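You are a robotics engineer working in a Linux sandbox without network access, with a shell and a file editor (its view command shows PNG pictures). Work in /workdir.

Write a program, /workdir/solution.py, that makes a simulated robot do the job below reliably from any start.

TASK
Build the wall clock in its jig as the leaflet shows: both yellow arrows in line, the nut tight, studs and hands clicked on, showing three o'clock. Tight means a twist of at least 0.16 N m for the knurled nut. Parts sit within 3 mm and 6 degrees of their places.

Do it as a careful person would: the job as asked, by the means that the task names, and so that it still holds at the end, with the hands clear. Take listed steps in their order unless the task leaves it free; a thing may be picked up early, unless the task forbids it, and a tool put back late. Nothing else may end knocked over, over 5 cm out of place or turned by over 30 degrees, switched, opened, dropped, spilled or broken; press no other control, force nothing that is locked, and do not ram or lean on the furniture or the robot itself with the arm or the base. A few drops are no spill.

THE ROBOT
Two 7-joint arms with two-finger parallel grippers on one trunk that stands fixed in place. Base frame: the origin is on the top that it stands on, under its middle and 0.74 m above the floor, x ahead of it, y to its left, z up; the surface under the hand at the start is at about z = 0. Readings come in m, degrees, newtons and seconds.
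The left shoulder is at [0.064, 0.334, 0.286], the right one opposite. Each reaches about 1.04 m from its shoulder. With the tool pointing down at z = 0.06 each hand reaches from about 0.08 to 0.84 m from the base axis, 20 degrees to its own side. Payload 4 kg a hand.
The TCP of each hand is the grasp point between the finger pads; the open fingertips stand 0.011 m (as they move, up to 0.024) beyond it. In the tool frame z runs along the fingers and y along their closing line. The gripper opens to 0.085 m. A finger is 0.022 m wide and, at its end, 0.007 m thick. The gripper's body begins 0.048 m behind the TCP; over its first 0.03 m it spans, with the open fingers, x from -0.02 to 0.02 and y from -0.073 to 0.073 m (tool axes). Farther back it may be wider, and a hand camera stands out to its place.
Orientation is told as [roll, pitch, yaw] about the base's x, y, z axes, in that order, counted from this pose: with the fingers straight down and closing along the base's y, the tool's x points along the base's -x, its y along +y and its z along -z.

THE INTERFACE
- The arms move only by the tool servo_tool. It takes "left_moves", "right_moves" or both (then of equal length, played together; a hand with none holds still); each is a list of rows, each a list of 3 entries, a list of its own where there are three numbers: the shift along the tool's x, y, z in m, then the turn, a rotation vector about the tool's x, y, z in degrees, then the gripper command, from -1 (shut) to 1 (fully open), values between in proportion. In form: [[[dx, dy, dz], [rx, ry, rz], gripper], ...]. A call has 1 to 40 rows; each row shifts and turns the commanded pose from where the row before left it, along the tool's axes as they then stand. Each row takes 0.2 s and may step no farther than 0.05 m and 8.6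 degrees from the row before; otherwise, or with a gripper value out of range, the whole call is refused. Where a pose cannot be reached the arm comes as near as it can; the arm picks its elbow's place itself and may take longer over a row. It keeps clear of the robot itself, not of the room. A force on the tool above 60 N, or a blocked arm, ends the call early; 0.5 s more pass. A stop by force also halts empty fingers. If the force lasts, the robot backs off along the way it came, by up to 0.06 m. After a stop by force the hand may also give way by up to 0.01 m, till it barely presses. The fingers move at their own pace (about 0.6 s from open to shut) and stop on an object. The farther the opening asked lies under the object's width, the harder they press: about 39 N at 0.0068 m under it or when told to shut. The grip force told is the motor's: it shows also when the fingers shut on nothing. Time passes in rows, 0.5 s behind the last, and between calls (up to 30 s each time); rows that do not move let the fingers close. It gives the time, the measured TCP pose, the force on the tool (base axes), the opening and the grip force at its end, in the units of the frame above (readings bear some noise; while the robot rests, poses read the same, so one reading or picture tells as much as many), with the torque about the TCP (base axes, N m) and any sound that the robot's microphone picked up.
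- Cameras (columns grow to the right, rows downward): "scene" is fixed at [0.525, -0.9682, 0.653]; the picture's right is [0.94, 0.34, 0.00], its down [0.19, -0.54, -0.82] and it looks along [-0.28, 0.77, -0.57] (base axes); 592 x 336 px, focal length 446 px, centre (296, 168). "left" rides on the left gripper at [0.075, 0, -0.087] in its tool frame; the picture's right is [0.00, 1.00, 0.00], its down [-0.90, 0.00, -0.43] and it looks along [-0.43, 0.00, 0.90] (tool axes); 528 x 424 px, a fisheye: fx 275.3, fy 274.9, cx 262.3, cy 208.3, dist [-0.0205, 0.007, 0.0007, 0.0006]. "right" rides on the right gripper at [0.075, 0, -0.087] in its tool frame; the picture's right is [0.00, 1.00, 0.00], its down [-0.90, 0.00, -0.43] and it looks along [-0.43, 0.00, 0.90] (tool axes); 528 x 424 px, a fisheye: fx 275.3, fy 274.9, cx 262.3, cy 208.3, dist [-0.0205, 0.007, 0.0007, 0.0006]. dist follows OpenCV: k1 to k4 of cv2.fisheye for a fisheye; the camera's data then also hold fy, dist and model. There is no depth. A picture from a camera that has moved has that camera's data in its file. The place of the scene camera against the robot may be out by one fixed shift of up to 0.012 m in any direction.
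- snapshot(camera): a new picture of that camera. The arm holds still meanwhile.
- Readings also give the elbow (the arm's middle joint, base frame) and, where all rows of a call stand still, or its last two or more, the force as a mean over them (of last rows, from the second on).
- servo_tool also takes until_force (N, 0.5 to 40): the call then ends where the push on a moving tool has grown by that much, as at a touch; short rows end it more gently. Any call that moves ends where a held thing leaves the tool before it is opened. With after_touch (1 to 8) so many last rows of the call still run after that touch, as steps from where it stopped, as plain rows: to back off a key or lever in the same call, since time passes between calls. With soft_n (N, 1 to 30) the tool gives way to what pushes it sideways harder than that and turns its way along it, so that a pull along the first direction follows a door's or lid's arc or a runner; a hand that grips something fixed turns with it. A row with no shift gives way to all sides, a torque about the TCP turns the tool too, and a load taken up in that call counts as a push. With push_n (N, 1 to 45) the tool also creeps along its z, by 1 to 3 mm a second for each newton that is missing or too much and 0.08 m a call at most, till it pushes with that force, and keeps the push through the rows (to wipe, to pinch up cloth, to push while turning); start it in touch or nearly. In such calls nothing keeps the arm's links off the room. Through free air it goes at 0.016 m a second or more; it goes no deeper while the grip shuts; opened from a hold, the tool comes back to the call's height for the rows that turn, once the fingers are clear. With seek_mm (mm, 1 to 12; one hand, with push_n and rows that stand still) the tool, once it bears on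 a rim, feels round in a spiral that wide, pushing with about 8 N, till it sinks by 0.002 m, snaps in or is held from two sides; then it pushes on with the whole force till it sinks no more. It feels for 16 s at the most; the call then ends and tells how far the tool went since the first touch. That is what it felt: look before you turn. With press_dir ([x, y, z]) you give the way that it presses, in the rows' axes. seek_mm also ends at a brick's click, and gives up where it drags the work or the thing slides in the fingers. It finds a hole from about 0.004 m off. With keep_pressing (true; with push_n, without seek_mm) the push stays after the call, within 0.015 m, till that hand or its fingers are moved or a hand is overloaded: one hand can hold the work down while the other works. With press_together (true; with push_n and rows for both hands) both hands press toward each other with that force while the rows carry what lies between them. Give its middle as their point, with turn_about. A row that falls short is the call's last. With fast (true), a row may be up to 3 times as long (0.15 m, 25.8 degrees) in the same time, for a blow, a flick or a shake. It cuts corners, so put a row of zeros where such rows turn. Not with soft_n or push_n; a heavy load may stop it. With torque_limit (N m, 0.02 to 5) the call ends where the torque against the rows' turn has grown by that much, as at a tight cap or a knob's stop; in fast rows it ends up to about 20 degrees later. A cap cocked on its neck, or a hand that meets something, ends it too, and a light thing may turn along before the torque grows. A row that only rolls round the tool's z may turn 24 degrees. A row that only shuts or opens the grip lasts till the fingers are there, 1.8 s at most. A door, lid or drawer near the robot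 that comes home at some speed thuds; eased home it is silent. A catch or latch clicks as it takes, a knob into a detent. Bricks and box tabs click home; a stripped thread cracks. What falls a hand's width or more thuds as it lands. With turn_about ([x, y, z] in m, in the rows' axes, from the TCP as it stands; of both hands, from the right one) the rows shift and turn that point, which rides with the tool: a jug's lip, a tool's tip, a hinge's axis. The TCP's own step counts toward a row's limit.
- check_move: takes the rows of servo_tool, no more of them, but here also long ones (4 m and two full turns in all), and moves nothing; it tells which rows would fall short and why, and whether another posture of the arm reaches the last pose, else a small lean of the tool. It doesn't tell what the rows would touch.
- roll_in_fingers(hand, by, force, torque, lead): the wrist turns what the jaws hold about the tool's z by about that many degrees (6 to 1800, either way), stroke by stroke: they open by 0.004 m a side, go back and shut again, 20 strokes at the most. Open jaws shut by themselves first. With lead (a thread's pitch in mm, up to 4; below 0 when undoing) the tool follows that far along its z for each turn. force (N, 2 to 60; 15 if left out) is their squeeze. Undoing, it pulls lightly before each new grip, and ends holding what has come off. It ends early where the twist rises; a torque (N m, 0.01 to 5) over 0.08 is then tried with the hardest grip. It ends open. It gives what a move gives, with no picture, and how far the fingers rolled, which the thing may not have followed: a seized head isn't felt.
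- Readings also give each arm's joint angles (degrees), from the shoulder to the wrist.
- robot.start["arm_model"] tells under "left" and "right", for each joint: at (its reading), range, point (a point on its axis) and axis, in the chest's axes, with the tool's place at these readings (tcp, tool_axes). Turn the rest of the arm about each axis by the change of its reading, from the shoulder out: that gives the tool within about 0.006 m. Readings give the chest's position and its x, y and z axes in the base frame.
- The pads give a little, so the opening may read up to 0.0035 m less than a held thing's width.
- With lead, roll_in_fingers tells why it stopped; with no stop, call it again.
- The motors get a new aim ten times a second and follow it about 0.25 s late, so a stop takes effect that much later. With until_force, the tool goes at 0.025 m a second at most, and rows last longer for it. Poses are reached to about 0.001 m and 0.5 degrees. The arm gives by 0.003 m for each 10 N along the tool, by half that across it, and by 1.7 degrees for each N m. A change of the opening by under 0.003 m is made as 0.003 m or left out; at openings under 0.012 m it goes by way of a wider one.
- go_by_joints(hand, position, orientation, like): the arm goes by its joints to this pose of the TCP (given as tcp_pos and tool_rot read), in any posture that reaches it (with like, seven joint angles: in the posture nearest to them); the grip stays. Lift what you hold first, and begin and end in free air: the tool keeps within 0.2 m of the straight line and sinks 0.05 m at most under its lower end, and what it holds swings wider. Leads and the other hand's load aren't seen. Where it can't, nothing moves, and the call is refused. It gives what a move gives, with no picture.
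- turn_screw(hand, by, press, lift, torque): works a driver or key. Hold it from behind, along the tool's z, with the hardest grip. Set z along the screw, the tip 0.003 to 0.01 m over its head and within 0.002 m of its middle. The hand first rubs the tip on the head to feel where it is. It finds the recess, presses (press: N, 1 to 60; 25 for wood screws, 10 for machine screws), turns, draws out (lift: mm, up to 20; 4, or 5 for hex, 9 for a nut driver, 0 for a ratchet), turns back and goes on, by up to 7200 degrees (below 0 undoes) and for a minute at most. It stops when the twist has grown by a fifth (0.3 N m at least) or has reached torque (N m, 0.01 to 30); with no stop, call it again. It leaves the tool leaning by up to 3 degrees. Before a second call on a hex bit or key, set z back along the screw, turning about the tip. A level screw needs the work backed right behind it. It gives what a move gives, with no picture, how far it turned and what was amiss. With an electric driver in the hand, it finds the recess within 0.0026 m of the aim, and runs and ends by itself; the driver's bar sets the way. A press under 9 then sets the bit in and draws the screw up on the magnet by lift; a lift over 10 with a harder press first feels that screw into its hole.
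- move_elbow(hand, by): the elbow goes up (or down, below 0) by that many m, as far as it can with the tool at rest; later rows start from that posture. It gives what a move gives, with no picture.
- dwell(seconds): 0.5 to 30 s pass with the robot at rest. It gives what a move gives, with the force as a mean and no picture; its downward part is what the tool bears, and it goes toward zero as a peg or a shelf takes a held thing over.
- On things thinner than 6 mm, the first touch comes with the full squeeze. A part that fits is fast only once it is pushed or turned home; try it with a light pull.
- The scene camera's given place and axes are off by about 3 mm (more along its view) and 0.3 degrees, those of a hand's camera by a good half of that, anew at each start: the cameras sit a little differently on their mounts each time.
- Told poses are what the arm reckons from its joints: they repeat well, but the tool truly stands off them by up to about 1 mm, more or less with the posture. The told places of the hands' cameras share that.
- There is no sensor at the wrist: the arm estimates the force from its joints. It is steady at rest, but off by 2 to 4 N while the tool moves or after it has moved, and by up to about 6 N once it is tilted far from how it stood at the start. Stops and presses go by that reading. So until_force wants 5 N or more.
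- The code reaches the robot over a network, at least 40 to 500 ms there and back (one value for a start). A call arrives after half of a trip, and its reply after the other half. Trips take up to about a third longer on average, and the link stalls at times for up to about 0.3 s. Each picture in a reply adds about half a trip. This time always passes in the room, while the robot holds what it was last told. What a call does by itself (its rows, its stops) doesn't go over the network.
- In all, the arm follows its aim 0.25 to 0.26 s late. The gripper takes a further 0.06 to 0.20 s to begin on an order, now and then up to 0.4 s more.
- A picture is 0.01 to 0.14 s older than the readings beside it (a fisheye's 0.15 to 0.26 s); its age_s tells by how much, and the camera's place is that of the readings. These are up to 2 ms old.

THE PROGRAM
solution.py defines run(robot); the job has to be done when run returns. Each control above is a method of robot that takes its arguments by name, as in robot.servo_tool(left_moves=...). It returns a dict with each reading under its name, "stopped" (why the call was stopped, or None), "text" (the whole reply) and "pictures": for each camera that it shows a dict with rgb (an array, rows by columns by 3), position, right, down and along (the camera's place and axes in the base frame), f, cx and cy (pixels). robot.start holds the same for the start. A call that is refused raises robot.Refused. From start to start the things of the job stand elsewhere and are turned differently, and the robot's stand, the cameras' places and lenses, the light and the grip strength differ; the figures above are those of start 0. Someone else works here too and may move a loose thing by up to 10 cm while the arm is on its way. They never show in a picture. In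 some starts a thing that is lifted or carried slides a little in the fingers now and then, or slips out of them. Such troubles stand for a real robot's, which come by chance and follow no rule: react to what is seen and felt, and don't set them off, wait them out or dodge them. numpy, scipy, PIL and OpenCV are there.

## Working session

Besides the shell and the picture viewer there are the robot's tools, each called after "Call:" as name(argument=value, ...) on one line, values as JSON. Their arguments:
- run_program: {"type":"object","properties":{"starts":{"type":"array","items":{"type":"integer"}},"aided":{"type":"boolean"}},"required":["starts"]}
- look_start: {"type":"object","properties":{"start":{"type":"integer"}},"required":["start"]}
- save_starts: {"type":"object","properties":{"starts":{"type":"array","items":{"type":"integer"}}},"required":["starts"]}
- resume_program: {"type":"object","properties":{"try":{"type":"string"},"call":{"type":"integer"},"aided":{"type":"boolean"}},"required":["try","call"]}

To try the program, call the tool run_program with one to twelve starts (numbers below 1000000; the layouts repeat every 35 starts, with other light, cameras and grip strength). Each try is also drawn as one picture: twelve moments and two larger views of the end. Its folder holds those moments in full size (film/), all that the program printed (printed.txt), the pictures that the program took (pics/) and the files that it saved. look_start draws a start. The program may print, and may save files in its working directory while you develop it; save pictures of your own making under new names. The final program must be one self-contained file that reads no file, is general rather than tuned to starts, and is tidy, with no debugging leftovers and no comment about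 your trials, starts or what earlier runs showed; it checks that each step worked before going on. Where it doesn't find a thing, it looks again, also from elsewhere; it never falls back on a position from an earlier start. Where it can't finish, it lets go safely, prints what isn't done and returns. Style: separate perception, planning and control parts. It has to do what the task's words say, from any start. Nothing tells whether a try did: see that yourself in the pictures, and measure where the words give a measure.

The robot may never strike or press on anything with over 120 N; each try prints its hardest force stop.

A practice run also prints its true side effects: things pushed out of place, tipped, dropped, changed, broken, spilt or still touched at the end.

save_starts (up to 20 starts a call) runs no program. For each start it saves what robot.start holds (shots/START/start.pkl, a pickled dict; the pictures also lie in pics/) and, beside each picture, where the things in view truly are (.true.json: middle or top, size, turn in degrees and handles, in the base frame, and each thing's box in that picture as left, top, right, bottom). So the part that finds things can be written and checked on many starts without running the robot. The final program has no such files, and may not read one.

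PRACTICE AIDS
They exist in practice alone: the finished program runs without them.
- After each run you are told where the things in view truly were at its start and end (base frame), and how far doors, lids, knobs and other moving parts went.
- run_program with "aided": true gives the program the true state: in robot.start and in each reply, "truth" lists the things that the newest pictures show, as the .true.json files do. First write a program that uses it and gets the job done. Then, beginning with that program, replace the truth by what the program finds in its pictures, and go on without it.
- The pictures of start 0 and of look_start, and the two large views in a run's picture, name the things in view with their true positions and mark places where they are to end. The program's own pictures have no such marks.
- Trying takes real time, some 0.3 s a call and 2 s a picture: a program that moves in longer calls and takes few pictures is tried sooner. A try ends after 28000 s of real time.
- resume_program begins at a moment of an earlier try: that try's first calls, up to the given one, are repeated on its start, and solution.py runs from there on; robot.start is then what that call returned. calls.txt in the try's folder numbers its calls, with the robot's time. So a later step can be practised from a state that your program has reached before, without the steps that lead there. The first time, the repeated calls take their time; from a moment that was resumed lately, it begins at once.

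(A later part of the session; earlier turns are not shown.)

```bash
cd /workdir; cat src/65_grasps.py
```

```text
# ======================================================================================
# Planning: grasps and places
# ======================================================================================

STAND_OFF = 0.045
LIFT = 0.05
PAD_CLEARANCE = 0.8 * MM
MAX_LEAN, MAX_INCLINE = 63.0, 36.0
TOPPLING = 55
JIG_SHADOW = 0.12


class Grip:
    """A way to hold a part: closing lines, the width along them, and a patch for the pads to cover (mm)."""

    def __init__(self, lines, width, patch, least_cover, squeeze=99.0, cost=0.0):
        self.lines, self.width, self.patch = lines, width * MM, np.array(patch) * MM
        self.least_cover, self.clench, self.cost = least_cover, max(0.0, width - squeeze) * MM, cost
        self.centre = self.patch.mean(0)


def along_axis(low, high):
    return np.linspace(low * Z, high * Z, 19)


def across_axis(radius, height):
    return [np.r_[spot, height] for share in (0.5, 1.0) for spot in circle(radius * share, sides=10)]


AROUND = [direction(angle) for angle in range(0, 360, 15)]
END_GRIP = Grip([Z, -Z], 15.5, across_axis(2.2, 1.25), 0.95, cost=1.0)
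HUB_GRIPS = [Grip([direction(angle) for angle in (90, 270, 75, 105, 255, 285)], 14.0, along_axis(1, 7), 0.55),
             Grip([Z, -Z], 7.0, across_axis(6, 3.5), 0.3, cost=0.5)]
GRIPS = {MOVEMENT_KIND: [Grip(AROUND[::6], 55.6, along_axis(8, 16), 0.75, squeeze=18)],
         RUBBER_KIND: [Grip(AROUND, 26.0, along_axis(-1.7, 2), 0.2, squeeze=3)],
         STEEL_KIND: [Grip(AROUND, 22.8, along_axis(-1.3, 1.6), 0.15, squeeze=3)],
         NUT_KIND: [Grip(AROUND, 23.2, along_axis(1.5, 7), 0.6, squeeze=3)],
         GOLD_KIND: [Grip(AROUND, 17.6, along_axis(0, 9), 0.4), END_GRIP],
         WHITE_KIND: [Grip(AROUND, 11.8, along_axis(0, 9), 0.4), END_GRIP],
         HOUR_KIND: HUB_GRIPS, MINUTE_KIND: HUB_GRIPS}


class Grasp:
    """The tool's pose in a part's frame, and the room (m) that each open pad leaves."""

    def __init__(self, grip, tool, spare):
        self.grip, self.tool, self.spare = grip, tool, spare
        self.opening = grip.width + 2 * spare
        self.probes = hand_probes(self.opening, 0.8, spare / MM)

    @property
    def slant(self):
        return angle_between(-self.tool.axis, Z)

    def pad_corners(self):
        """The corners of the open fingertips, in the part's frame."""
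        return self.tool.apply([[x * PAD_HALF_WIDTH, side * (self.opening / 2 + y), fingertip(self.grip.width)]
                                for x in (-1, 1) for side in (-1, 1) for y in (0.0, 7.5 * MM)])


def backed(tool, distance):
    return tool.shifted(-tool.axis * distance)


def tidy_pose(kind, pose):
    """The same pose of a round part with its upper face as z and its y axis level."""
    if kind.two_sided and pose.tilt > 90:
        pose = pose @ Pose(2 * kind.middle, turn(X, 180))
    return Pose(pose.p, turn(Z, heading(pose.axis)) @ turn(Y, pose.tilt)) if kind.spins else pose


class Load:
    """A part in a hand, with its pose in the tool frame."""

    def __init__(self, kind, grasp, pose):
        """The pads have centred the part and squared it to their closing line."""
        self.kind, self.grasp = kind, grasp
        centre = pose.apply(grasp.grip.centre)
        self.place(pose.turned(shortest_turn(pose.R @ grasp.tool.R[:, 1], Y), centre).shifted(-centre[1] * Y))

    def place(self, pose):
        self.pose, self.grasp = pose, Grasp(self.grasp.grip, pose.inverse(), self.grasp.spare)


class Seat:
    """A part's place in the clock: on the jig for the movement, else on the movement or the disc.

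    In mm from the seat: the pads stay above floor, and below catch a part can no longer miss its way.
    The tool slants by no more than slant.
    """

    LIMITS = {MOVEMENT_KIND: (8.5, 2.5, 15), DISC_KIND: (0.0, 0.0, 0), RUBBER_KIND: (-4.5, 16.0, 40),
              STEEL_KIND: (-4.5, 6.0, 40), NUT_KIND: (1.0, 9.0, 3), GOLD_KIND: (2.0, 4.0, 15),
              WHITE_KIND: (2.0, 4.0, 15), HOUR_KIND: (1.0, 4.0, 15), MINUTE_KIND: (1.0, 4.0, 15)}

    def __init__(self, scene, kind, offset, yaw=0.0, name=None):
        self.scene, self.kind, self.name = scene, kind, name or kind.name
        self.offset = Pose.level(np.array(offset) * MM, yaw)
        floor, catch, self.slant = self.LIMITS[kind]
        self.floor, self.catch = floor * MM, catch * MM
        self.on_shaft = kind is not MOVEMENT_KIND and kind not in STUD_KINDS
        self.clicks = kind in STUD_KINDS + HAND_KINDS

    @property
    def pose(self):
        if self.kind is MOVEMENT_KIND:
            return self.scene.jig @ self.offset
        pose = Pose(Z * DISC_LEVEL * MM, self.scene.jig.R) if self.kind is DISC_KIND else self.scene.base.pose @ self.offset
        return Pose([*self.scene.shaft.p[:2], pose.p[2]], pose.R) if self.on_shaft else pose

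    @property
    def clearance(self):
        """How high over the seat the held part begins to feel its way down."""
        if self.on_shaft:
            return (SHAFT_TOP + 3) * MM - self.pose.p[2]
        return 0.012 if self.kind is MOVEMENT_KIND else 0.009

    @property
    def hover(self):
        """How high over the seat the held part is looked at."""
        return self.clearance + 0.012 if self.on_shaft else 0.035

    def lean(self, axes):
        """How far the tool leans here if it holds the part with these axes; None if it can't."""
        slant = angle_between(-axes[:, 2], Z)
        return slant if slant <= self.slant else None

    def suits(self, grasp):
        """Whether a part can still be put in that has shifted in the fingers."""
        return grasp.slant < self.slant + 6 and grasp.pad_corners()[:, 2].min() > self.floor - 2.5 * MM

    def bears(self, part):
        """Whether a loose part stands on the seat, or over it, so that it only has to be driven home."""
        return (self.kind is not MOVEMENT_KIND and apart(part.pose.p, self.pose.p) < 3.5 * MM
                and self.kind.turn_between(part.pose, self.pose) < (15 if self.kind.spins else 5))

    def drop(self, grasp):
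        """How far above the seat the part is let go, so that the pads stay clear."""
        return max(0.0, PAD_CLEARANCE - grasp.pad_corners()[:, 2].min())

    def tools(self, grasp):
        spins = range(0, 360, 20) if self.kind.spins else [0]
        return [[(self.pose @ Pose.level(np.zeros(3), spin) @ grasp.tool).raised(self.drop(grasp)) for spin in spins]]


def leaflet_steps(scene):
    """The seats in the order in which the leaflet fills them."""
    hours = sorted(HOUR_SPOTS, key=lambda hour: (hour % 3 > 0, hour % 12))
    studs = [Seat(scene, WHITE_KIND if hour % 3 else GOLD_KIND, HOUR_SPOTS[hour] + Z * DISC_THICKNESS,
                  name=f"stud at {hour}") for hour in hours]
    return [Seat(scene, MOVEMENT_KIND, Z * POCKET_FLOOR), Seat(scene, RUBBER_KIND, Z * MOVEMENT_HEIGHT),
            Seat(scene, DISC_KIND, Z * 0), Seat(scene, STEEL_KIND, Z * DISC_THICKNESS), Seat(scene, NUT_KIND, Z * 15.3),
            *studs, Seat(scene, HOUR_KIND, Z * 24.4, yaw=-90.0), Seat(scene, MINUTE_KIND, Z * 32.2)]


class Rest:
    """Free spots on the table where a part may be left with a given tilt; with None, as it lies now."""

    hover = 0.035

    def __init__(self, scene, part, tilt):
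        self.scene, self.part, self.tilt = scene, part, tilt
        self.now_up = part.pose.R[2]
        self.floor = part.kind.shape.low[2] + PAD_CLEARANCE if tilt == 0 else -1.0

    def spots(self):
        scene, here = self.scene, self.part.middle * [1.0, 1.0, 0.0]
        standing = [pose.apply(shape.vertices()) for shape, pose in scene.fixtures + TRUNK]
        standing += [part.middle[None] for part in scene.loose if part.pose.p[2] < 0.02]
        standing += [scene.leaflet.apply([[0.0, side * 0.15, 0.0] for side in (-1, 1)])]
        table = cv2.convexHull(np.vstack(standing)[:, :2].astype(np.float32))
        ticks = np.arange(-0.45, 0.45, 0.02)
        spots = np.stack(np.meshgrid(ticks, ticks, [0.0]), -1).reshape(-1, 3) + scene.jig.p
        spots = spots[[cv2.pointPolygonTest(table, tuple(spot[:2]), False) > 0 for spot in spots]]
        stays = self.tilt is not None and self.part.pose.tilt - self.tilt > 20 and self.part.middle[2] < 0.02
        spots = np.vstack([here, spots]) if stays else spots[apart(spots, here) > 0.04]
        room = np.min([shape.distance(pose.local(spots + Z * height)) for height in (0.005, 0.055)
                       for shape, pose in scene.bodies(but=self.part)[1:]], 0) - self.part.kind.radius
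        free = (room > 0.008) & (apart(spots, scene.jig.p) > JIG_SHADOW + 0.03) & (spots[:, 0] > 0.1)
        cost = apart(spots, here) + 0.5 * apart(spots, scene.jig.p) + 15 * np.maximum(0.0, 0.03 - room)
        chosen = []
        for spot in spots[free][np.argsort(cost[free])]:
            if len(chosen) < 8 and all(apart(spot, other) > 0.06 for other in chosen):
                chosen.append(spot)
        return chosen

    def _up(self, axes):
        """The direction in the part's frame that is to point up."""
        if self.tilt is None:
            return self.now_up
        return turn(np.cross(Z, -axes[:, 2]) + 1e-9 * X, self.tilt) @ Z

    def lean(self, axes):
        up = self._up(axes)
        lean = angle_between(up, -axes[:, 2])
        return lean if lean <= MAX_LEAN and abs(angle_between(up, axes[:, 1]) - 90) <= MAX_INCLINE else None

    def tools(self, grasp):
        kind, up = self.part.kind, self._up(grasp.tool.R)
        lowest = min((kind.shape.vertices() @ up).min(), (grasp.pad_corners() @ up).min() - 0.5 * MM)
        pose = Pose(np.zeros(3), shortest_turn(up, Z))
        pose = pose.shifted(-pose.apply(kind.middle) * [1.0, 1.0, 0.0] - Z * lowest)
        return [[Pose.level(spot, spin) @ pose @ grasp.tool for spin in range(0, 360, 20)] for spot in self.spots]


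def ways_to_rest(scene, part):
    """How a part can be brought nearer to standing free and upright, the best way first."""
    tilts = [0, 90] if part.kind in STUD_KINDS else [0, TOPPLING, 90]
    return [Rest(scene, part, tilt) for tilt in [*(t for t in tilts if t == 0 or t < part.pose.tilt - 20), None]]


class Transfer:
    """Which arm takes a part with which grasp, from which posture, and to what goal."""

    def __init__(self, part, grasp, goal, arm, posture, cost):
        self.part, self.grasp, self.goal, self.arm, self.posture, self.cost = part, grasp, goal, arm, posture, cost


class GraspPlanner:
    """Chooses how a part is taken, so that it can be put where it is to go."""

    SIDES, DEPTHS = np.meshgrid(np.arange(-12, 12.1, 0.5) * MM, np.arange(-3, 8.1, 0.25) * MM)

    def __init__(self, crew):
        self.crew, self.scene = crew, crew.scene
        self.failed = []

    def _stigma(self, tool):
        """What it costs to try much the same grasp as one that failed."""
        return 1.5 * sum(tool.gap(other)[0] < 0.012 and tool.gap(other)[1] < 25 for other in self.failed)

    @staticmethod
    def _tool_axes(pose, line):
        """The ways (in the part's frame) in which the tool may stand with its pads closing along a line."""
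        up = pose.R[2]
        if abs(angle_between(up, line) - 90) > MAX_INCLINE:
            return []
        down = unit(line * (line @ up) - up)
        approaches = [turn(line, lean) @ down for lean in (0, 12, -12, 28, -28, 45, -45, 60, -60)]
        if abs(line[2]) < 0.01 and pose.tilt < 55:
            approaches = [-Z, *(approach for approach in approaches if angle_between(approach, -Z) > 6)]
        return [np.array([np.cross(line, approach), line, approach]).T for approach in approaches]

    def _place_pads(self, pose, grip, axes, floor, spare):
        """Tool poses that cover enough of a patch with the fingertips above both floors, each with its cost.

        The first covers it best; the others keep the pads as far to either side as will do.
        """
        sides, depths = self.SIDES.ravel(), self.DEPTHS.ravel()
        patch = (grip.patch - grip.centre) @ axes
        cover = ((np.abs(patch[:, :1] - sides) < PAD_HALF_WIDTH - 0.8 * MM) & (patch[:, 2:] < depths)).mean(0)
        tips = grip.centre + np.outer(sides, axes[:, 0]) + np.outer(depths, axes[:, 2])
        half_span = grip.width / 2 + spare + 7.5 * MM
        ground = self.scene.ground(pose.apply(grip.centre + np.outer([-1, 1], axes[:, 1]) * (half_span - 6 * MM))).max()

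        def lowest(up):
            return tips @ up - abs(axes[:, 0] @ up) * PAD_HALF_WIDTH - abs(axes[:, 1] @ up) * half_span

        good = ((lowest(Z) >= floor - 1e-6) & (lowest(pose.R[2]) + pose.p[2] >= ground + PAD_CLEARANCE - 1e-6)
                & (cover >= grip.least_cover))
        chosen = []
        for aside in (0.0, 7 * MM, -7 * MM) if good.any() else ():
            best = np.argmax(np.where(good, cover - (40 if aside else 4) * np.abs(sides - aside) - 3 * depths, -9.0))
            if all(abs(sides[best] - sides[other]) > 2.5 * MM for other in chosen):
                chosen.append(best)
        return [(2 * (1 - cover[best]) + (best != chosen[0]), Pose(tips[best] - axes[:, 2] * fingertip(grip.width), axes))
                for best in chosen]

    def _grasps(self, part, goal, spare):
        """Grasps that suit a part and its goal, each with how awkward it is."""
        up = part.pose.R[2]
        for grip in GRIPS[part.kind]:
            for axes in (axes for line in grip.lines for axes in self._tool_axes(part.pose, line)):
                lean = goal.lean(axes)
                if lean is None:
                    continue
                sight = angle_between(axes @ MOUNT.axis, -up)
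                angles = np.array([angle_between(axes[:, 2], -up) / 55, lean / (25 if isinstance(goal, Seat) else 55),
                                   (angle_between(axes[:, 1], up) - 90) / 20, max(0.0, sight - 45) / 30])
                for cost, tool in self._place_pads(part.pose, grip, axes, goal.floor, spare):
                    yield grip.cost + angles @ angles + cost, Grasp(grip, tool, spare)

    @staticmethod
    def approach(mover, part, grasp):
        """The posture from which a grasp can be made and the part lifted without touching anything; or None."""
        tool = part.pose @ grasp.tool
        way = [*(backed(tool, back * MM) for back in (0, 1.5, 8, 18, 30, 45)), tool.raised(0.02), tool.raised(LIFT)]
        if not all(mover.hand_fits(pose, 0.0, grasp.probes) for pose in way):
            return None
        return mover.posture_for(backed(tool, STAND_OFF), [tool, tool.raised(LIFT)])

    def can_go_on(self, part):
        """Whether a hand could take a part as it lies and bring it nearer to its seat."""
        part.pose = tidy_pose(part.kind, part.pose)
        goal = Seat(self.scene, part.kind, Z * 0) if part.pose.tilt < 20 else ways_to_rest(self.scene, part)[-2]
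        movers = [self.crew.planner(arm) for arm in self.crew.arms()]
        approaches = ((mover, grasp, self.approach(mover, part, grasp))
                      for _, grasp in self._grasps(part, goal, 6 * MM) for mover in movers)
        return any(isinstance(goal, Seat) or any(self.landings(mover, goal, grasp, posture))
                   for mover, grasp, posture in approaches if posture is not None)

    @staticmethod
    def landings(mover, goal, grasp, joints, useful=lambda tool: True):
        """Ways from a posture to a goal, easy ones first: the cost, the posture above it and the tool's pose."""
        start = mover.chain.forward(joints)[0]
        for rank, tools in enumerate(goal.tools(grasp)):
            options = []
            for tool in sorted(tools, key=lambda tool: start.gap(tool)[1]):
                above = tool.raised(goal.hover)
                if len(options) < 3 and all(mover.hand_fits(pose, 0.0, grasp.probes)
                                            for pose in (tool, backed(tool, 0.02).raised(0.015), above)):
                    posture = mover.posture_for(above, [tool])
                    if posture is not None and useful(tool):
                        options.append((mover.chain.effort(joints, posture) + 0.05 * rank, posture, tool))
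            yield from sorted(options, key=lambda option: option[0])

    def _best(self, part, goal, arms):
        options = [(cost + toll + self._stigma(part.pose @ grasp.tool), grasp)
                   for spare, toll in ((6 * MM, 0.0), (3.5 * MM, 0.6), (2 * MM, 1.6))
                   for cost, grasp in self._grasps(part, goal, spare)]
        best = None
        for arm in arms:
            mover, tried = self.crew.planner(arm, but=part), 0
            for cost, grasp in sorted(options, key=lambda o: o[0] + arm.pose.gap(part.pose @ o[1].tool)[1] / 600):
                if tried == 8 or (best and cost + self.crew.toll(arm) + 0.15 > best.cost):
                    continue
                posture = self.approach(mover, part, grasp)
                if posture is None:
                    continue
                tried += 1
                landing = next(self.landings(mover, goal, grasp, posture), None)
                if landing and (not best or cost + self.crew.effort(arm, posture) + landing[0] < best.cost):
                    best = Transfer(part, grasp, goal, arm, posture, cost + self.crew.effort(arm, posture) + landing[0])
        return best

    def transfer(self, errands, arms=None):
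        """The easiest transfer for the first errand (a part and a goal) that allows one; None if none does."""
        for part, goal in errands:
            part.pose = tidy_pose(part.kind, part.pose)
            transfer = self._best(part, goal, arms or self.crew.arms())
            if transfer is not None:
                return transfer
        return None


class Straddle:
    """Two half open hands that straddle the disc's rim from opposite sides; the leader's camera rides inward."""

    OPENING = 0.06
    TOUCH = np.sqrt((DISC_RADIUS * MM) ** 2 - (OPENING / 2) ** 2) + PAD_HALF_WIDTH
    WIDE, BESIDE, TIGHT, HIGH = 0.03, 0.008, -0.007, 0.06
    CARRY = 0.105

    def __init__(self, leader, follower, side):
        self.arms, self.side = (leader, follower), side
        self.postures, self.cost = None, 0.0

    def tools(self, disc, gap):
        """Both tools' poses at a gap from the rim."""
        axes, height = tool_down(self.side + 180), Z * (1 * MM + fingertip(self.OPENING))
        return [disc @ Pose(sense * direction(self.side) * (self.TOUCH + gap) + height, axes) for sense in (1, -1)]

    def check(self, crew, disc, target):
        """Whether both arms can take the disc and carry it to the target; notes their first postures."""
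        def at(pose, height):
            return pose.raised(height - pose.p[2])

        stops = [(disc.pose.raised(self.HIGH), self.WIDE), (disc.pose, self.BESIDE), (at(disc.pose, self.CARRY), 0.0),
                 (at(target, self.CARRY), 0.0), (target.raised(-0.002), self.TIGHT), (target, self.BESIDE)]
        paths = list(zip(*(self.tools(pose, gap) for pose, gap in stops)))
        movers = [Mover(arm.chain, crew.scene.bodies(but=disc), hand_probes(self.OPENING, 1.5)) for arm in self.arms]
        if not all(mover.hand_fits(tool) for mover, path in zip(movers, paths) for tool in path):
            return False
        self.postures = [mover.posture_for(path[0], path[1:]) for mover, path in zip(movers, paths)]
        if any(posture is None for posture in self.postures):
            return False
        ends = [arm.chain.follow(posture, path[1:])[-1] for arm, posture, path in zip(self.arms, self.postures, paths)]
        self.cost = sum(arm.chain.strain(joints) for pair in (self.postures, ends) for arm, joints in zip(self.arms, pair))
        return not any(touches(self.arms[0].chain.limbs(first)[1], self.arms[1].chain.bodies(second)[:3], 0.075)
                       for first, second in (self.postures, ends))


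def plan_straddle(crew, disc, target):
    """The easiest way to carry the disc to its target, turning it as far toward the target's yaw as can be."""
    swing = wrap(target.yaw - disc.pose.yaw)
    for most in (90, 60, 30, 0):
        goal = Pose.level(target.p, disc.pose.yaw + np.clip(swing, -most, most))
        options = [Straddle(*arms, side) for arms in (crew.arms(), crew.arms()[::-1]) for side in range(0, 360, 10)]
        options = [option for option in options if option.check(crew, disc, goal)]
        if options:
            return min(options, key=lambda option: option.cost), goal
    return None, None
```

```bash
cd /workdir; cat src/40_finding.py src/50_scene.py
```

```text
# ======================================================================================
# Perception: finding things
# ======================================================================================

COMPASS = np.array([direction(angle) for angle in range(0, 360, 45)])


def edge_field(colour, finish, blur):
    """Edges beside a hue as complex numbers of size 0 to 1: up the tint, or with doubled angle for any step."""
    rise_y, rise_x = np.gradient(finish.tint(colour) if finish.tint else colour, axis=(0, 1))
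    field = rise_x + 1j * rise_y
    if not finish.tint:
        field = (field ** 2).sum(-1)
        field /= np.sqrt(np.abs(field)) + 1e-9
    size = np.abs(field).astype(np.float32)
    field /= np.sqrt(size ** 2 + (0.7 * cv2.dilate(size, np.ones((7, 7), np.uint8))) ** 2 + 0.04 ** 2) / 1.22
    if finish.hue:
        field *= cv2.dilate(cv2.blur(finish.hue(colour).astype(np.float32), (2, 2)), np.ones((5, 5), np.uint8))
    return cv2.GaussianBlur(np.dstack([field.real, field.imag]).astype(np.float32), (0, 0), blur)


def edge_template(inward, finish):
    """What the edge field holds on an outline with these inward normals."""
    angles = np.arctan2(inward[:, 1], inward[:, 0]) * (1 if finish.tint else 2)
    return np.c_[np.cos(angles), np.sin(angles)]


def correlate(field, offsets, template, low, high):
    """For the cells from low to high: how well an edge field bears out an outline at these offsets from them."""
    cells = np.round(offsets).astype(int)
    first, last = cells.min(0), cells.max(0)
    kernel = np.zeros((*(last - first + 1)[::-1], 2), np.float32)
    np.add.at(kernel, tuple((cells - first).T[::-1]), template / len(cells))
    shift = np.c_[np.eye(2), -(low + first)]
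    window = cv2.warpAffine(field, shift, tuple(map(int, high - low + last - first + 1)), flags=cv2.INTER_NEAREST)
    return cv2.matchTemplate(window, kernel, cv2.TM_CCORR)


class Plan:
    """A picture redrawn as if seen from straight above a level plane."""

    def __init__(self, view, centre, span, screens=()):
        self.view = view
        self.cell = float(np.clip(view.pixel_size(centre) * 1.1, 1 * MM, 2 * MM))
        ticks = np.arange(-span, span, self.cell)
        self.points = np.stack(np.meshgrid(centre[0] + ticks, centre[1] + ticks, centre[2:]), -1)[:, :, 0]
        coarse = self.points[::4, ::4]
        shown = view.shows(coarse.reshape(-1, 3), screens).reshape(coarse.shape[:2]).astype(np.uint8)
        shown = cv2.resize(shown, self.points.shape[1::-1], interpolation=cv2.INTER_NEAREST)
        self.shown = cv2.erode(shown, np.ones((5, 5), np.uint8))
        self.colour = np.log(view.sample(view.project(self.points)) + 0.05)

    def matches(self, shape, middle, rotations, finish=PLAIN, count=1):
        """The best places for a shape's outline from above, with the shape's given point on the plane."""
        field = edge_field(self.colour, finish, 0.8) * self.shown[..., None]
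        best, which = np.full(self.shown.shape, -1.0), np.zeros(self.shown.shape, int)
        for number, rotation in enumerate(rotations):
            points, tangents = shape.outline(Pose(-rotation @ middle, rotation), Z * 50.0)
            keep = (np.abs(tangents[:, 2]) < 0.9) & (np.abs(points[:, 2]) < 0.012)
            score = correlate(field, points[keep, :2] / self.cell, edge_template(np.cross(Z, tangents[keep]), finish),
                              np.zeros(2), np.array(best.shape[::-1]) - 1)
            which[score > best] = number
            best = np.maximum(best, score)
        peaks = np.argwhere((best == cv2.dilate(best, np.ones((9, 9), np.uint8))) & (best > 0.1))
        peaks = sorted(map(tuple, peaks), key=lambda cell: -best[cell])[:count]
        return [Fit(Pose(self.points[cell] - rotations[which[cell]] @ middle, rotations[which[cell]]),
                    float(best[cell])) for cell in peaks]


def find_fixture(view, shape, level, screens):
    """The best place for a jig, tray or rack in a picture from high up; level is the height of its top."""
    plan = Plan(view, view.at_height(view.centre - [0, 40], level), 0.42, screens)
    fits = [fit_outline(shape, match.pose, [view], (5, 5, 0.1), (0.1, 0.1, 4), screens=screens)
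            for match in plan.matches(shape, Z * level, yaws(5), count=4)]
    return max((fit for fit in fits if view.shows(fit.pose.apply(shape.points), screens).mean() > 0.8),
               key=lambda fit: fit.score, default=Fit(Pose(), 0.0))


def find_leaflet(view, jig):
    """The best place for the white sheet that leans back behind the jig."""
    guesses = [jig @ Pose([ahead, aside, 0.0], turn(Y, LEAFLET_LEAN))
               for ahead in np.arange(0.14, 0.32, 0.02) for aside in np.arange(-0.12, 0.13, 0.03)]
    fits = [fit_outline(LEAFLET, guess, [view], (15, 20, 0.1), (0.1, 0.1, 3), jig.R, (10, 6, 3, 2), tint=whiteness)
            for guess in guesses]
    return max(fits, key=lambda fit: fit.score * fit.length)


def measure_disc(views, rough, screens=()):
    """The disc near a rough pose, turned to its yellow arrow; the score is nil if no arrow shows."""
    depth = 6 if len(views) > 1 else 0.1
    pose = fit_outline(DISC, rough, views, (8, 8, depth), (0.1, 0.1, 0.1), reaches=(10, 6, 3), screens=screens).pose
    angles = np.arange(0.0, 360.0, 2.0)
    ring = pose.apply([(ARROW_RING * direction(angle) + DISC_THICKNESS * Z) * MM for angle in angles])
    yellow = np.zeros(len(angles))
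    for view in views:
        colour = np.log(view.sample(view.project(ring)) + 0.05)
        tinge = colour[:, :2].min(1) - colour[:, 2]
        yellow = np.maximum(yellow, (tinge - max(0.0, np.median(tinge))) * view.shows(ring, screens))
    yellow = sum(np.roll(yellow, step) for step in range(-2, 3)) / 5
    if yellow.max() < 0.22:
        return Fit(pose, 0.0)
    pose = pose @ Pose.level(np.zeros(3), angles[yellow.argmax()])
    return fit_outline(DISC, pose, views, (3, 3, depth), (0.1, 0.1, 3), screens=screens)


def find_disc(view, screens):
    """The best place for the disc, on its pedestal or on the table, in a picture from high up."""
    top = Z * DISC_THICKNESS * MM
    plans = [Plan(view, view.at_height(view.centre - [0, 40], level + top[2]), 0.42, screens)
             for level in (PEDESTAL.high[2], 0.0)]
    fits = [measure_disc([view], match.pose, screens)
            for plan in plans for match in plan.matches(DISC, top, [np.eye(3)], count=2)]
    return max(fits, key=lambda fit: fit.score, default=Fit(Pose(), 0.0))


def yaws(step, rotation=np.eye(3)):
    return [turn(Z, yaw) @ rotation for yaw in np.arange(0.0, 360.0, step)]


def usual_rests(kind):
    """The ways in which a part most often lies."""
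    if kind.two_sided:
        return [np.eye(3)]
    if kind.spins:
        return [np.eye(3), *yaws(30, turn(Y, 90)), *(yaws(45, turn(Y, 45)) if kind is GOLD_KIND else [])]
    return yaws(6) + ([] if kind is MOVEMENT_KIND else yaws(6, turn(X, 90)))


def all_rests(kind, seen):
    """The ways in which a part may lie whose outline from above looks as with the given rotation."""
    if kind.spins:
        tilts = np.arange(0, 91 if kind.two_sided else 181, 15)
        return [rotation for tilt in tilts
                for rotation in yaws(360.0 / max(1, round(20 * np.sin(np.radians(tilt)))), turn(Y, tilt))]
    if kind is MOVEMENT_KIND:
        return [turn(Z, yaw) @ seen for yaw in (-4, 0, 4, 86, 90, 94, 176, 180, 184, 266, 270, 274)]
    return [turn(Z, heading(seen[:, 0]) + back + yaw) @ turn(Y, pitch) @ turn(X, roll)
            for back in (0, 180) for yaw in (-8, -4, 0, 4, 8) for pitch in (-40, -25, -12, 0, 12, 25, 40)
            for roll in (0, 45, -45, 90, -90, 180)]


class CloseLook:
    """Pictures of one place from close by, in which parts are recognised and measured."""

    def __init__(self, views, supports):
        self.views, self.supports = views, supports
        self.field = functools.lru_cache(maxsize=None)(
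            lambda view, finish, blur: edge_field(np.log(view.rgb + 0.05), finish, blur))

    @staticmethod
    def _outline(view, kind, pose):
        """Points on a part's outline, their pixels, and the inward normals there."""
        points, tangents = kind.shape.outline(pose, view.camera.p)
        pixels = view.project(points)
        return points, pixels, unit(view.project(points + tangents * 1e-5) - pixels)[:, ::-1] * [1.0, -1.0]

    def judge(self, kind, pose, finish=None):
        """How well the pictures bear out a part at a pose (up to 1), and the length of its outline in sight."""
        finish = finish or kind.finish
        agreement, hue, sides, total = [], [], [], 0
        for view in self.views:
            points, pixels, inward = self._outline(view, kind, pose)
            shown = view.shows(points + unit(view.camera.p - points) * 2 * MM, self.supports)
            total, pixels, inward = total + len(points), pixels[shown], inward[shown]
            if not shown.any():
                return Fit(pose, 0.0)
            edges = view.sample(pixels, self.field(view, finish, 0.6))
            agreement.append((edges * edge_template(inward, finish)).sum(1))
            hue.append(finish.hue(np.log(view.sample(pixels + 2.2 * inward) + 0.05)) if finish.hue else [1])
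            sides.append(inward)
        agreement, sides = np.concatenate(agreement), np.vstack(sides)
        facing = np.maximum(0.0, sides @ COMPASS[:, :2].T) ** 2
        weakest_sides = np.sort(agreement @ facing / (facing.sum(0) + 1.0))[:3]
        score = (agreement.mean() + weakest_sides.mean()) / 2 * ramp(np.concatenate(hue).mean(), 0.2, 0.6)
        return Fit(pose, max(0.0, float(score * ramp(len(agreement) / total, 0.3, 0.55))),
                   len(agreement) * kind.shape.spacing / len(self.views))

    def _candidates(self, kind, spot, rotations):
        """Rough poses, the best first, for a part whose middle lies near the first line of sight to a spot."""
        sight = shortest_turn(Z, self.views[0].camera.p - spot)
        across = np.arange(-1.0, 1.01, 0.125) * max(0.008, 0.3 * kind.radius)
        places = spot + np.stack(np.meshgrid(across, across, np.arange(-16, 17) * MM), -1).reshape(-1, 3) @ sight.T
        scores = np.zeros((len(rotations), len(places)), np.float32)
        for view in self.views:
            field, centre = self.field(view, kind.finish, 1.0), view.project(spot)
            cells = np.round(np.clip(view.project(places), centre - 60, centre + 60)).astype(int)
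            low, high = cells.min(0), cells.max(0)
            for row, rotation in zip(scores, rotations):
                _, pixels, inward = self._outline(view, kind, Pose(spot - rotation @ kind.middle, rotation))
                match = correlate(field, pixels - centre, edge_template(inward, kind.finish), low, high)
                row += match[tuple((cells - low).T[::-1])] * len(pixels) ** 0.4
        return [Pose(places[scores[i].argmax()] - rotations[i] @ kind.middle, rotations[i])
                for i in np.argsort(-scores.max(1))]

    def refine(self, kind, pose):
        tip = 0.1 if kind.is_steady(pose.R) else 8.0
        return fit_outline(kind.shape, pose, self.views, (2, 2, 3), (tip, tip, 12), reaches=(3, 2.5, 2, 1.5, 1.5),
                           screens=self.supports, tint=kind.finish.tint).pose

    def likelihood(self, kind, pose):
        """From 0 to 1; low for a part that would hover, sink into something, topple or stand on its head."""
        feet = pose.apply(kind.feet)
        for shape, place in self.supports:
            feet = feet[~shape.in_hole(place.local(feet))]
        if not len(feet):
            return 0.0
        gaps = np.min([feet[:, 2]] + [shape.distance(place.local(feet)) for shape, place in self.supports], 0)
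        touching = gaps < max(gaps.min(), 0.0) + 1.5 * MM
        overhang = ((feet[touching] - pose.apply(kind.shape.points.mean(0))) @ COMPASS.T).min(0).max()
        propped = np.ptp((feet[:, 2] - gaps)[touching]) > 2.5 * MM
        rests = max(np.exp(-(gaps.min() / (3 * MM)) ** 2), 0.45 if gaps.min() > 0 else 0.1)
        steady = 1.0 if kind.is_steady(pose.R) else 0.88 if propped else 0.55
        upside_down = pose.tilt > 125 and not kind.two_sided and kind is not GOLD_KIND
        return rests * steady * (1.0 - 0.4 * ramp(overhang, 1 * MM, 3 * MM)) * (0.8 if upside_down else 1.0)

    def merit(self, kind, fit):
        """How much of the pictures a fit explains, and how likely it is."""
        return fit.score ** 3 * fit.length * self.likelihood(kind, fit.pose)

    def recognise(self, kind, rough):
        """The pose of a part that best explains the pictures near a rough one."""
        poses = self._candidates(kind, rough.apply(kind.middle), all_rests(kind, rough.R))
        if self.judge(kind, poses[0]).score < 0.5 * kind.least_score:
            return Fit(rough, 0.0)
        groups = collections.defaultdict(list)
        for pose in poses:
            steady = kind.is_steady(pose.R)
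            group = groups[round(pose.tilt / 45) if steady else None]
            if len(group) < (2 if steady else 4) and all(kind.turn_between(pose, other) > 25 for other in group):
                group.append(pose)
        return max((self.judge(kind, self.refine(kind, pose)) for group in groups.values() for pose in group),
                   key=lambda fit: self.merit(kind, fit))


# ======================================================================================
# Perception: what is known of the scene
# ======================================================================================

class Part:
    """A part with its pose. Trust is how well pictures bore it out; it sinks as tries on it fail."""

    def __init__(self, kind, pose, trust=1.0, measured=True):
        self.kind, self.pose, self.trust, self.measured = kind, pose, trust, measured

    @property
    def body(self):
        return self.kind.shape, self.pose

    @property
    def middle(self):
        return self.pose.apply(self.kind.middle)

    def covers(self, point, eye):
        """Whether the part lies on the line of sight through a point."""
        beyond = point + unit(point - eye) * 0.03
        return self.kind.shape.hides(self.pose.local(eye), self.pose.local([beyond]), 2.2 * MM)[0]


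class Scene:
    """The fixtures, the parts that lie about, and the parts that are built in."""

    def __init__(self):
        self.jig = self.leaflet = None
        self.room = [(TABLE, Pose()), (UNSEEN, Pose()), *TRUNK]
        self.fixtures = []
        self.loose = []
        self.built = []

    def furnish(self, jig, leaflet):
        self.jig, self.leaflet = jig, leaflet
        self.room = [(TABLE, Pose()), (LEAFLET_STAND, leaflet), (SURROUNDINGS, Pose(leaflet.p, jig.R)), *TRUNK]
        self.fixtures = [(JIG, jig)]

    def lying(self, kind):
        """The loose parts of a kind, the most trusted first."""
        return sorted((part for part in self.loose if part.kind is kind), key=lambda part: -part.trust)

    def wanted(self, kind):
        """How many parts of a kind are still to be built in."""
        return kind.count - sum(part.kind is kind for part in self.built)

    def missing(self, kind):
        """How many of the wanted parts of a kind haven't been found for sure."""
        return max(0, self.wanted(kind) - sum(part.trust > kind.least_score + 0.08 for part in self.lying(kind)))

    def supports(self):
        """What small parts may lie on or be hidden by."""
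        return self.fixtures + [part.body for part in self.built + self.lying(DISC_KIND)]

    def screens(self):
        """What stands high enough to hide parts from above."""
        return self.room[1:] + [body for body in self.supports() if body[0] not in (TRAY, RACK)]

    def bodies(self, but=None):
        return self.room + self.fixtures + [part.body for part in self.built + self.loose if part is not but]

    def ground(self, points):
        """The height of what lies under each point."""
        tops = [(shape.top_under(pose.local(points)), pose.p[2]) for shape, pose in self.supports()]
        return np.max([np.where(top > 0, top + level, 0.0) for top, level in tops], 0)

    def settled(self, kind, pose):
        """A measured pose, lowered or raised onto what the part nearly rests on."""
        feet = pose.apply(kind.feet)
        gap = (feet[:, 2] - self.ground(feet)).min()
        return pose.raised(-gap) if abs(gap) < 2.6 * MM else pose

    @property
    def base(self):
        """What the next parts are built onto: the movement, and later the disc."""
        return [part for part in self.built if part.kind in (MOVEMENT_KIND, DISC_KIND)][-1]

    @property
    def shaft(self):
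        return self.built[0].pose

    def refit_clock(self, view, screens=()):
        """Follows the clock, which has some play in its jig, in a picture; tells whether that showed it."""
        def refit(shape, part, guesses, play, twist):
            hiding = [*screens, *(other.body for other in self.built if other is not part)]
            return max((fit_outline(shape, guess, [view], (play, play, 0.1), (0.05, 0.05, twist), screens=hiding,
                                    reaches=(reach, 0.6 * reach, 3, 2, 1.5, 1.5)) for guess, reach in guesses),
                       key=lambda fit: fit.score)

        def follow(part, fit, parts):
            motion = Pose.level([*fit.pose.p[:2], part.pose.p[2]], fit.pose.yaw) @ part.pose.inverse()
            for each in parts:
                each.pose = motion @ each.pose

        movement, base = self.built[0], self.base
        if base is not movement:
            disc = refit(DISC, base, [(base.pose, 4), (base.pose, 12)], 3, 3)
            if disc.score < 0.35:
                return False
            follow(base, disc, self.built)
        guesses = [(movement.pose.shifted(offset), 4) for offset in [0 * X, *(2 * MM * COMPASS[::2])]]
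        shaft = refit(SHAFT, movement, guesses, 2, 0.05)
        seen = shaft.score > 0.42 and shaft.length > 15 and apart(shaft.pose.p, base.pose.p) < (
            4 * MM if base is movement else 2 * MM)
        if seen:
            follow(movement, shaft, [part for part in self.built if part.kind not in (DISC_KIND, *STUD_KINDS)])
        return seen or base is not movement

    def confirm(self, part, view):
        """Brings a loose part's pose up to date from one picture; tells whether it is still there."""
        look, kind = CloseLook([view], self.supports()), part.kind
        fit = max((look.judge(kind, fit_outline(
            kind.shape, part.pose, [view], (2, 2, 0.1), (0.1, 0.1, 8), reaches=(reach, 3, 2, 1.5, 1.5),
            screens=self.supports(), tint=finish.tint).pose, finish)
            for reach in (3, 7) for finish in (kind.finish, Finish(None, kind.finish.hue))), key=lambda fit: fit.score)
        part.measured = fit.score > 0.65 * kind.least_score
        if part.measured:
            part.pose = fit.pose
        return part.measured

    def find_on_seat(self, kind, seat, view):
        """The best fit for a part that sits on its seat or stands straight above it."""
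        look = CloseLook([view], self.supports())
        play = 2.5 if kind is MOVEMENT_KIND else 0.4
        return max((look.judge(kind, fit_outline(
            kind.shape, seat.raised(height * MM), [view], (play, play, 1), (0.3, 0.3, 4), screens=self.supports(),
            reaches=(2 + 2 * play, 3, 2, 1.5, 1.5), tint=kind.finish.tint).pose)
            for height in range(0, 3 if kind is MOVEMENT_KIND else 24, 2)), key=lambda fit: fit.score)

    def take_stock(self, views, place, radius):
        """Brings the list of loose parts round a place into line with close pictures of it."""
        look, eye = CloseLook(views, self.supports()), views[0].camera.p
        plan = Plan(views[0], place, radius + 0.045, self.room[1:])

        def within(point, slack=0.0):
            return apart(point, place) < radius + slack and all(
                view.shows(point[None] + unit(view.camera.p - point) * 0.016, self.screens())[0] for view in views)

        def clash(part, others):
            return any(part.covers(other.middle, eye) or other.covers(part.middle, eye) for other in others)

        stale = [part for part in self.loose if part.kind is not DISC_KIND and within(part.middle)]
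        self.loose = [part for part in self.loose if part not in stale]
        taken = [part for part in self.loose + self.built if part.kind not in (DISC_KIND, MOVEMENT_KIND)]
        taken += self.lying(MOVEMENT_KIND)
        found = []
        for kind in filter(self.missing, SMALL_KINDS):
            fits = [look.judge(kind, look.refine(kind, part.pose)) for part in stale if part.kind is kind]
            for match in plan.matches(kind.shape, kind.middle, usual_rests(kind), kind.finish, kind.count + 2):
                middle = match.pose.apply(kind.middle)
                plain = [part for _, part in found if part.trust > 0.55 and part.kind.radius > 1.3 * kind.radius]
                if (match.score > 0.3 and within(middle, 0.008)
                        and not any(part.covers(middle, eye) for part in taken + plain)):
                    fits.append(look.recognise(kind, match.pose))
            trusts = [fit.score * look.likelihood(kind, fit.pose) ** 0.2 for fit in fits]
            found += [(look.merit(kind, fit), Part(kind, self.settled(kind, fit.pose), trust))
                      for fit, trust in zip(fits, trusts) if trust > kind.least_score]
        for _, part in sorted(found, key=lambda entry: -entry[0]):
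            if not clash(part, taken):
                taken.append(part)
                self.loose.append(part)


def measure_load(view, load):
    """A held part's pose in the tool frame, as it shows between the fingers."""
    look, kind = CloseLook([view], []), load.kind
    swing = (6, 4, 3) if kind in WASHER_KINDS else (0.4, 1.5, 3)
    poses = [fit_outline(kind.shape, view.tool @ load.pose, [view], (2, 0.4, 0.3), swing, view.tool.R,
                         (reach, 3, 2, 1.5, 1.5), tint=kind.finish.tint).pose for reach in (3, 7)]
    best = max((look.judge(kind, pose, Finish(kind.finish.tint)) for pose in poses), key=lambda fit: fit.score)
    return Fit(view.tool.inverse() @ best.pose, best.score)


class Survey:
    """Pictures from high up of the table round a place, and the spots in them that may hold a part."""

    SHARP = 1.75 * MM

    def __init__(self, scene, centre, radius):
        self.scene, self.centre, self.radius = scene, centre, radius
        self.views, self.aims, self.checked = [], [], []
        self._matches = functools.lru_cache(maxsize=None)(self._match)
        self._plans = functools.lru_cache(maxsize=None)(self._redraw)

    def next_aim(self):
        """Where to point the camera next; None once all has been seen."""
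        ticks = np.arange(-self.radius, self.radius, 0.03)
        cells = np.stack(np.meshgrid(self.centre[0] + ticks, self.centre[1] + ticks, [0.012]), -1).reshape(-1, 3)
        cells = cells[(apart(cells, self.centre) < self.radius) & (cells[:, 0] > -0.05)]
        for shape, pose in self.scene.room[1:] + self.scene.supports():
            for height in (0.006, 0.045):
                cells = cells[shape.distance(pose.local(cells + Z * height)) > 4 * MM]
        for aim in self.aims:
            cells = cells[apart(cells, aim) > 0.07]
        for view in self.views:
            near = np.linalg.norm(cells - view.camera.p, axis=1) < self.SHARP * view.focal[0]
            cells = cells[~(view.shows(cells, self.scene.screens()) & near)]
        if not len(cells):
            return None
        worth = np.exp(-(apart(cells, self.centre) / (0.6 * self.radius)) ** 2)
        gain = np.exp(-(apart(cells[:, None], cells) / 0.13) ** 2) @ worth
        self.aims.append(cells[gain.argmax()] * [1.0, 1.0, 0.0])
        return self.aims[-1]

    def _redraw(self, view):
        plans = [Plan(view, view.at_height(view.centre - [0, 60], 0.012), 0.33, self.scene.screens())]
        if self.scene.built:
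            top = self.scene.ground(self.scene.jig.apply([[0.04, 0.0, 0.075]]))[0]
            plans.append(Plan(view, self.scene.jig.p + Z * (top + 0.006), 0.1, self.scene.room[1:]))
        return plans

    def _match(self, view, kind):
        matches = [match for plan in self._plans(view)
                   for match in plan.matches(kind.shape, kind.middle, usual_rests(kind), kind.finish, 6 + kind.count)]
        if kind in STUD_KINDS:
            return matches
        look = CloseLook([view], [])
        return [Fit(match.pose, (match.score + look.judge(kind, look.refine(kind, match.pose)).score) / 2)
                for match in matches]

    def best_sighting(self, kind):
        """The most promising place for a part that hasn't had a close look yet, with its score."""
        known = [part for part in self.scene.loose + self.scene.built if part.kind in SMALL_KINDS]
        sightings = [(match.score, match.pose.apply(kind.middle), view)
                     for view in self.views for match in self._matches(view, kind)]
        for score, place, view in sorted(sightings, key=lambda sighting: -sighting[0]):
            if (apart(place, self.centre) < self.radius and all(apart(place, spot) > 0.025 for spot in self.checked)
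                    and not any(part.covers(place, view.camera.p) for part in known)):
                return score, place
        return 0.0, None
```

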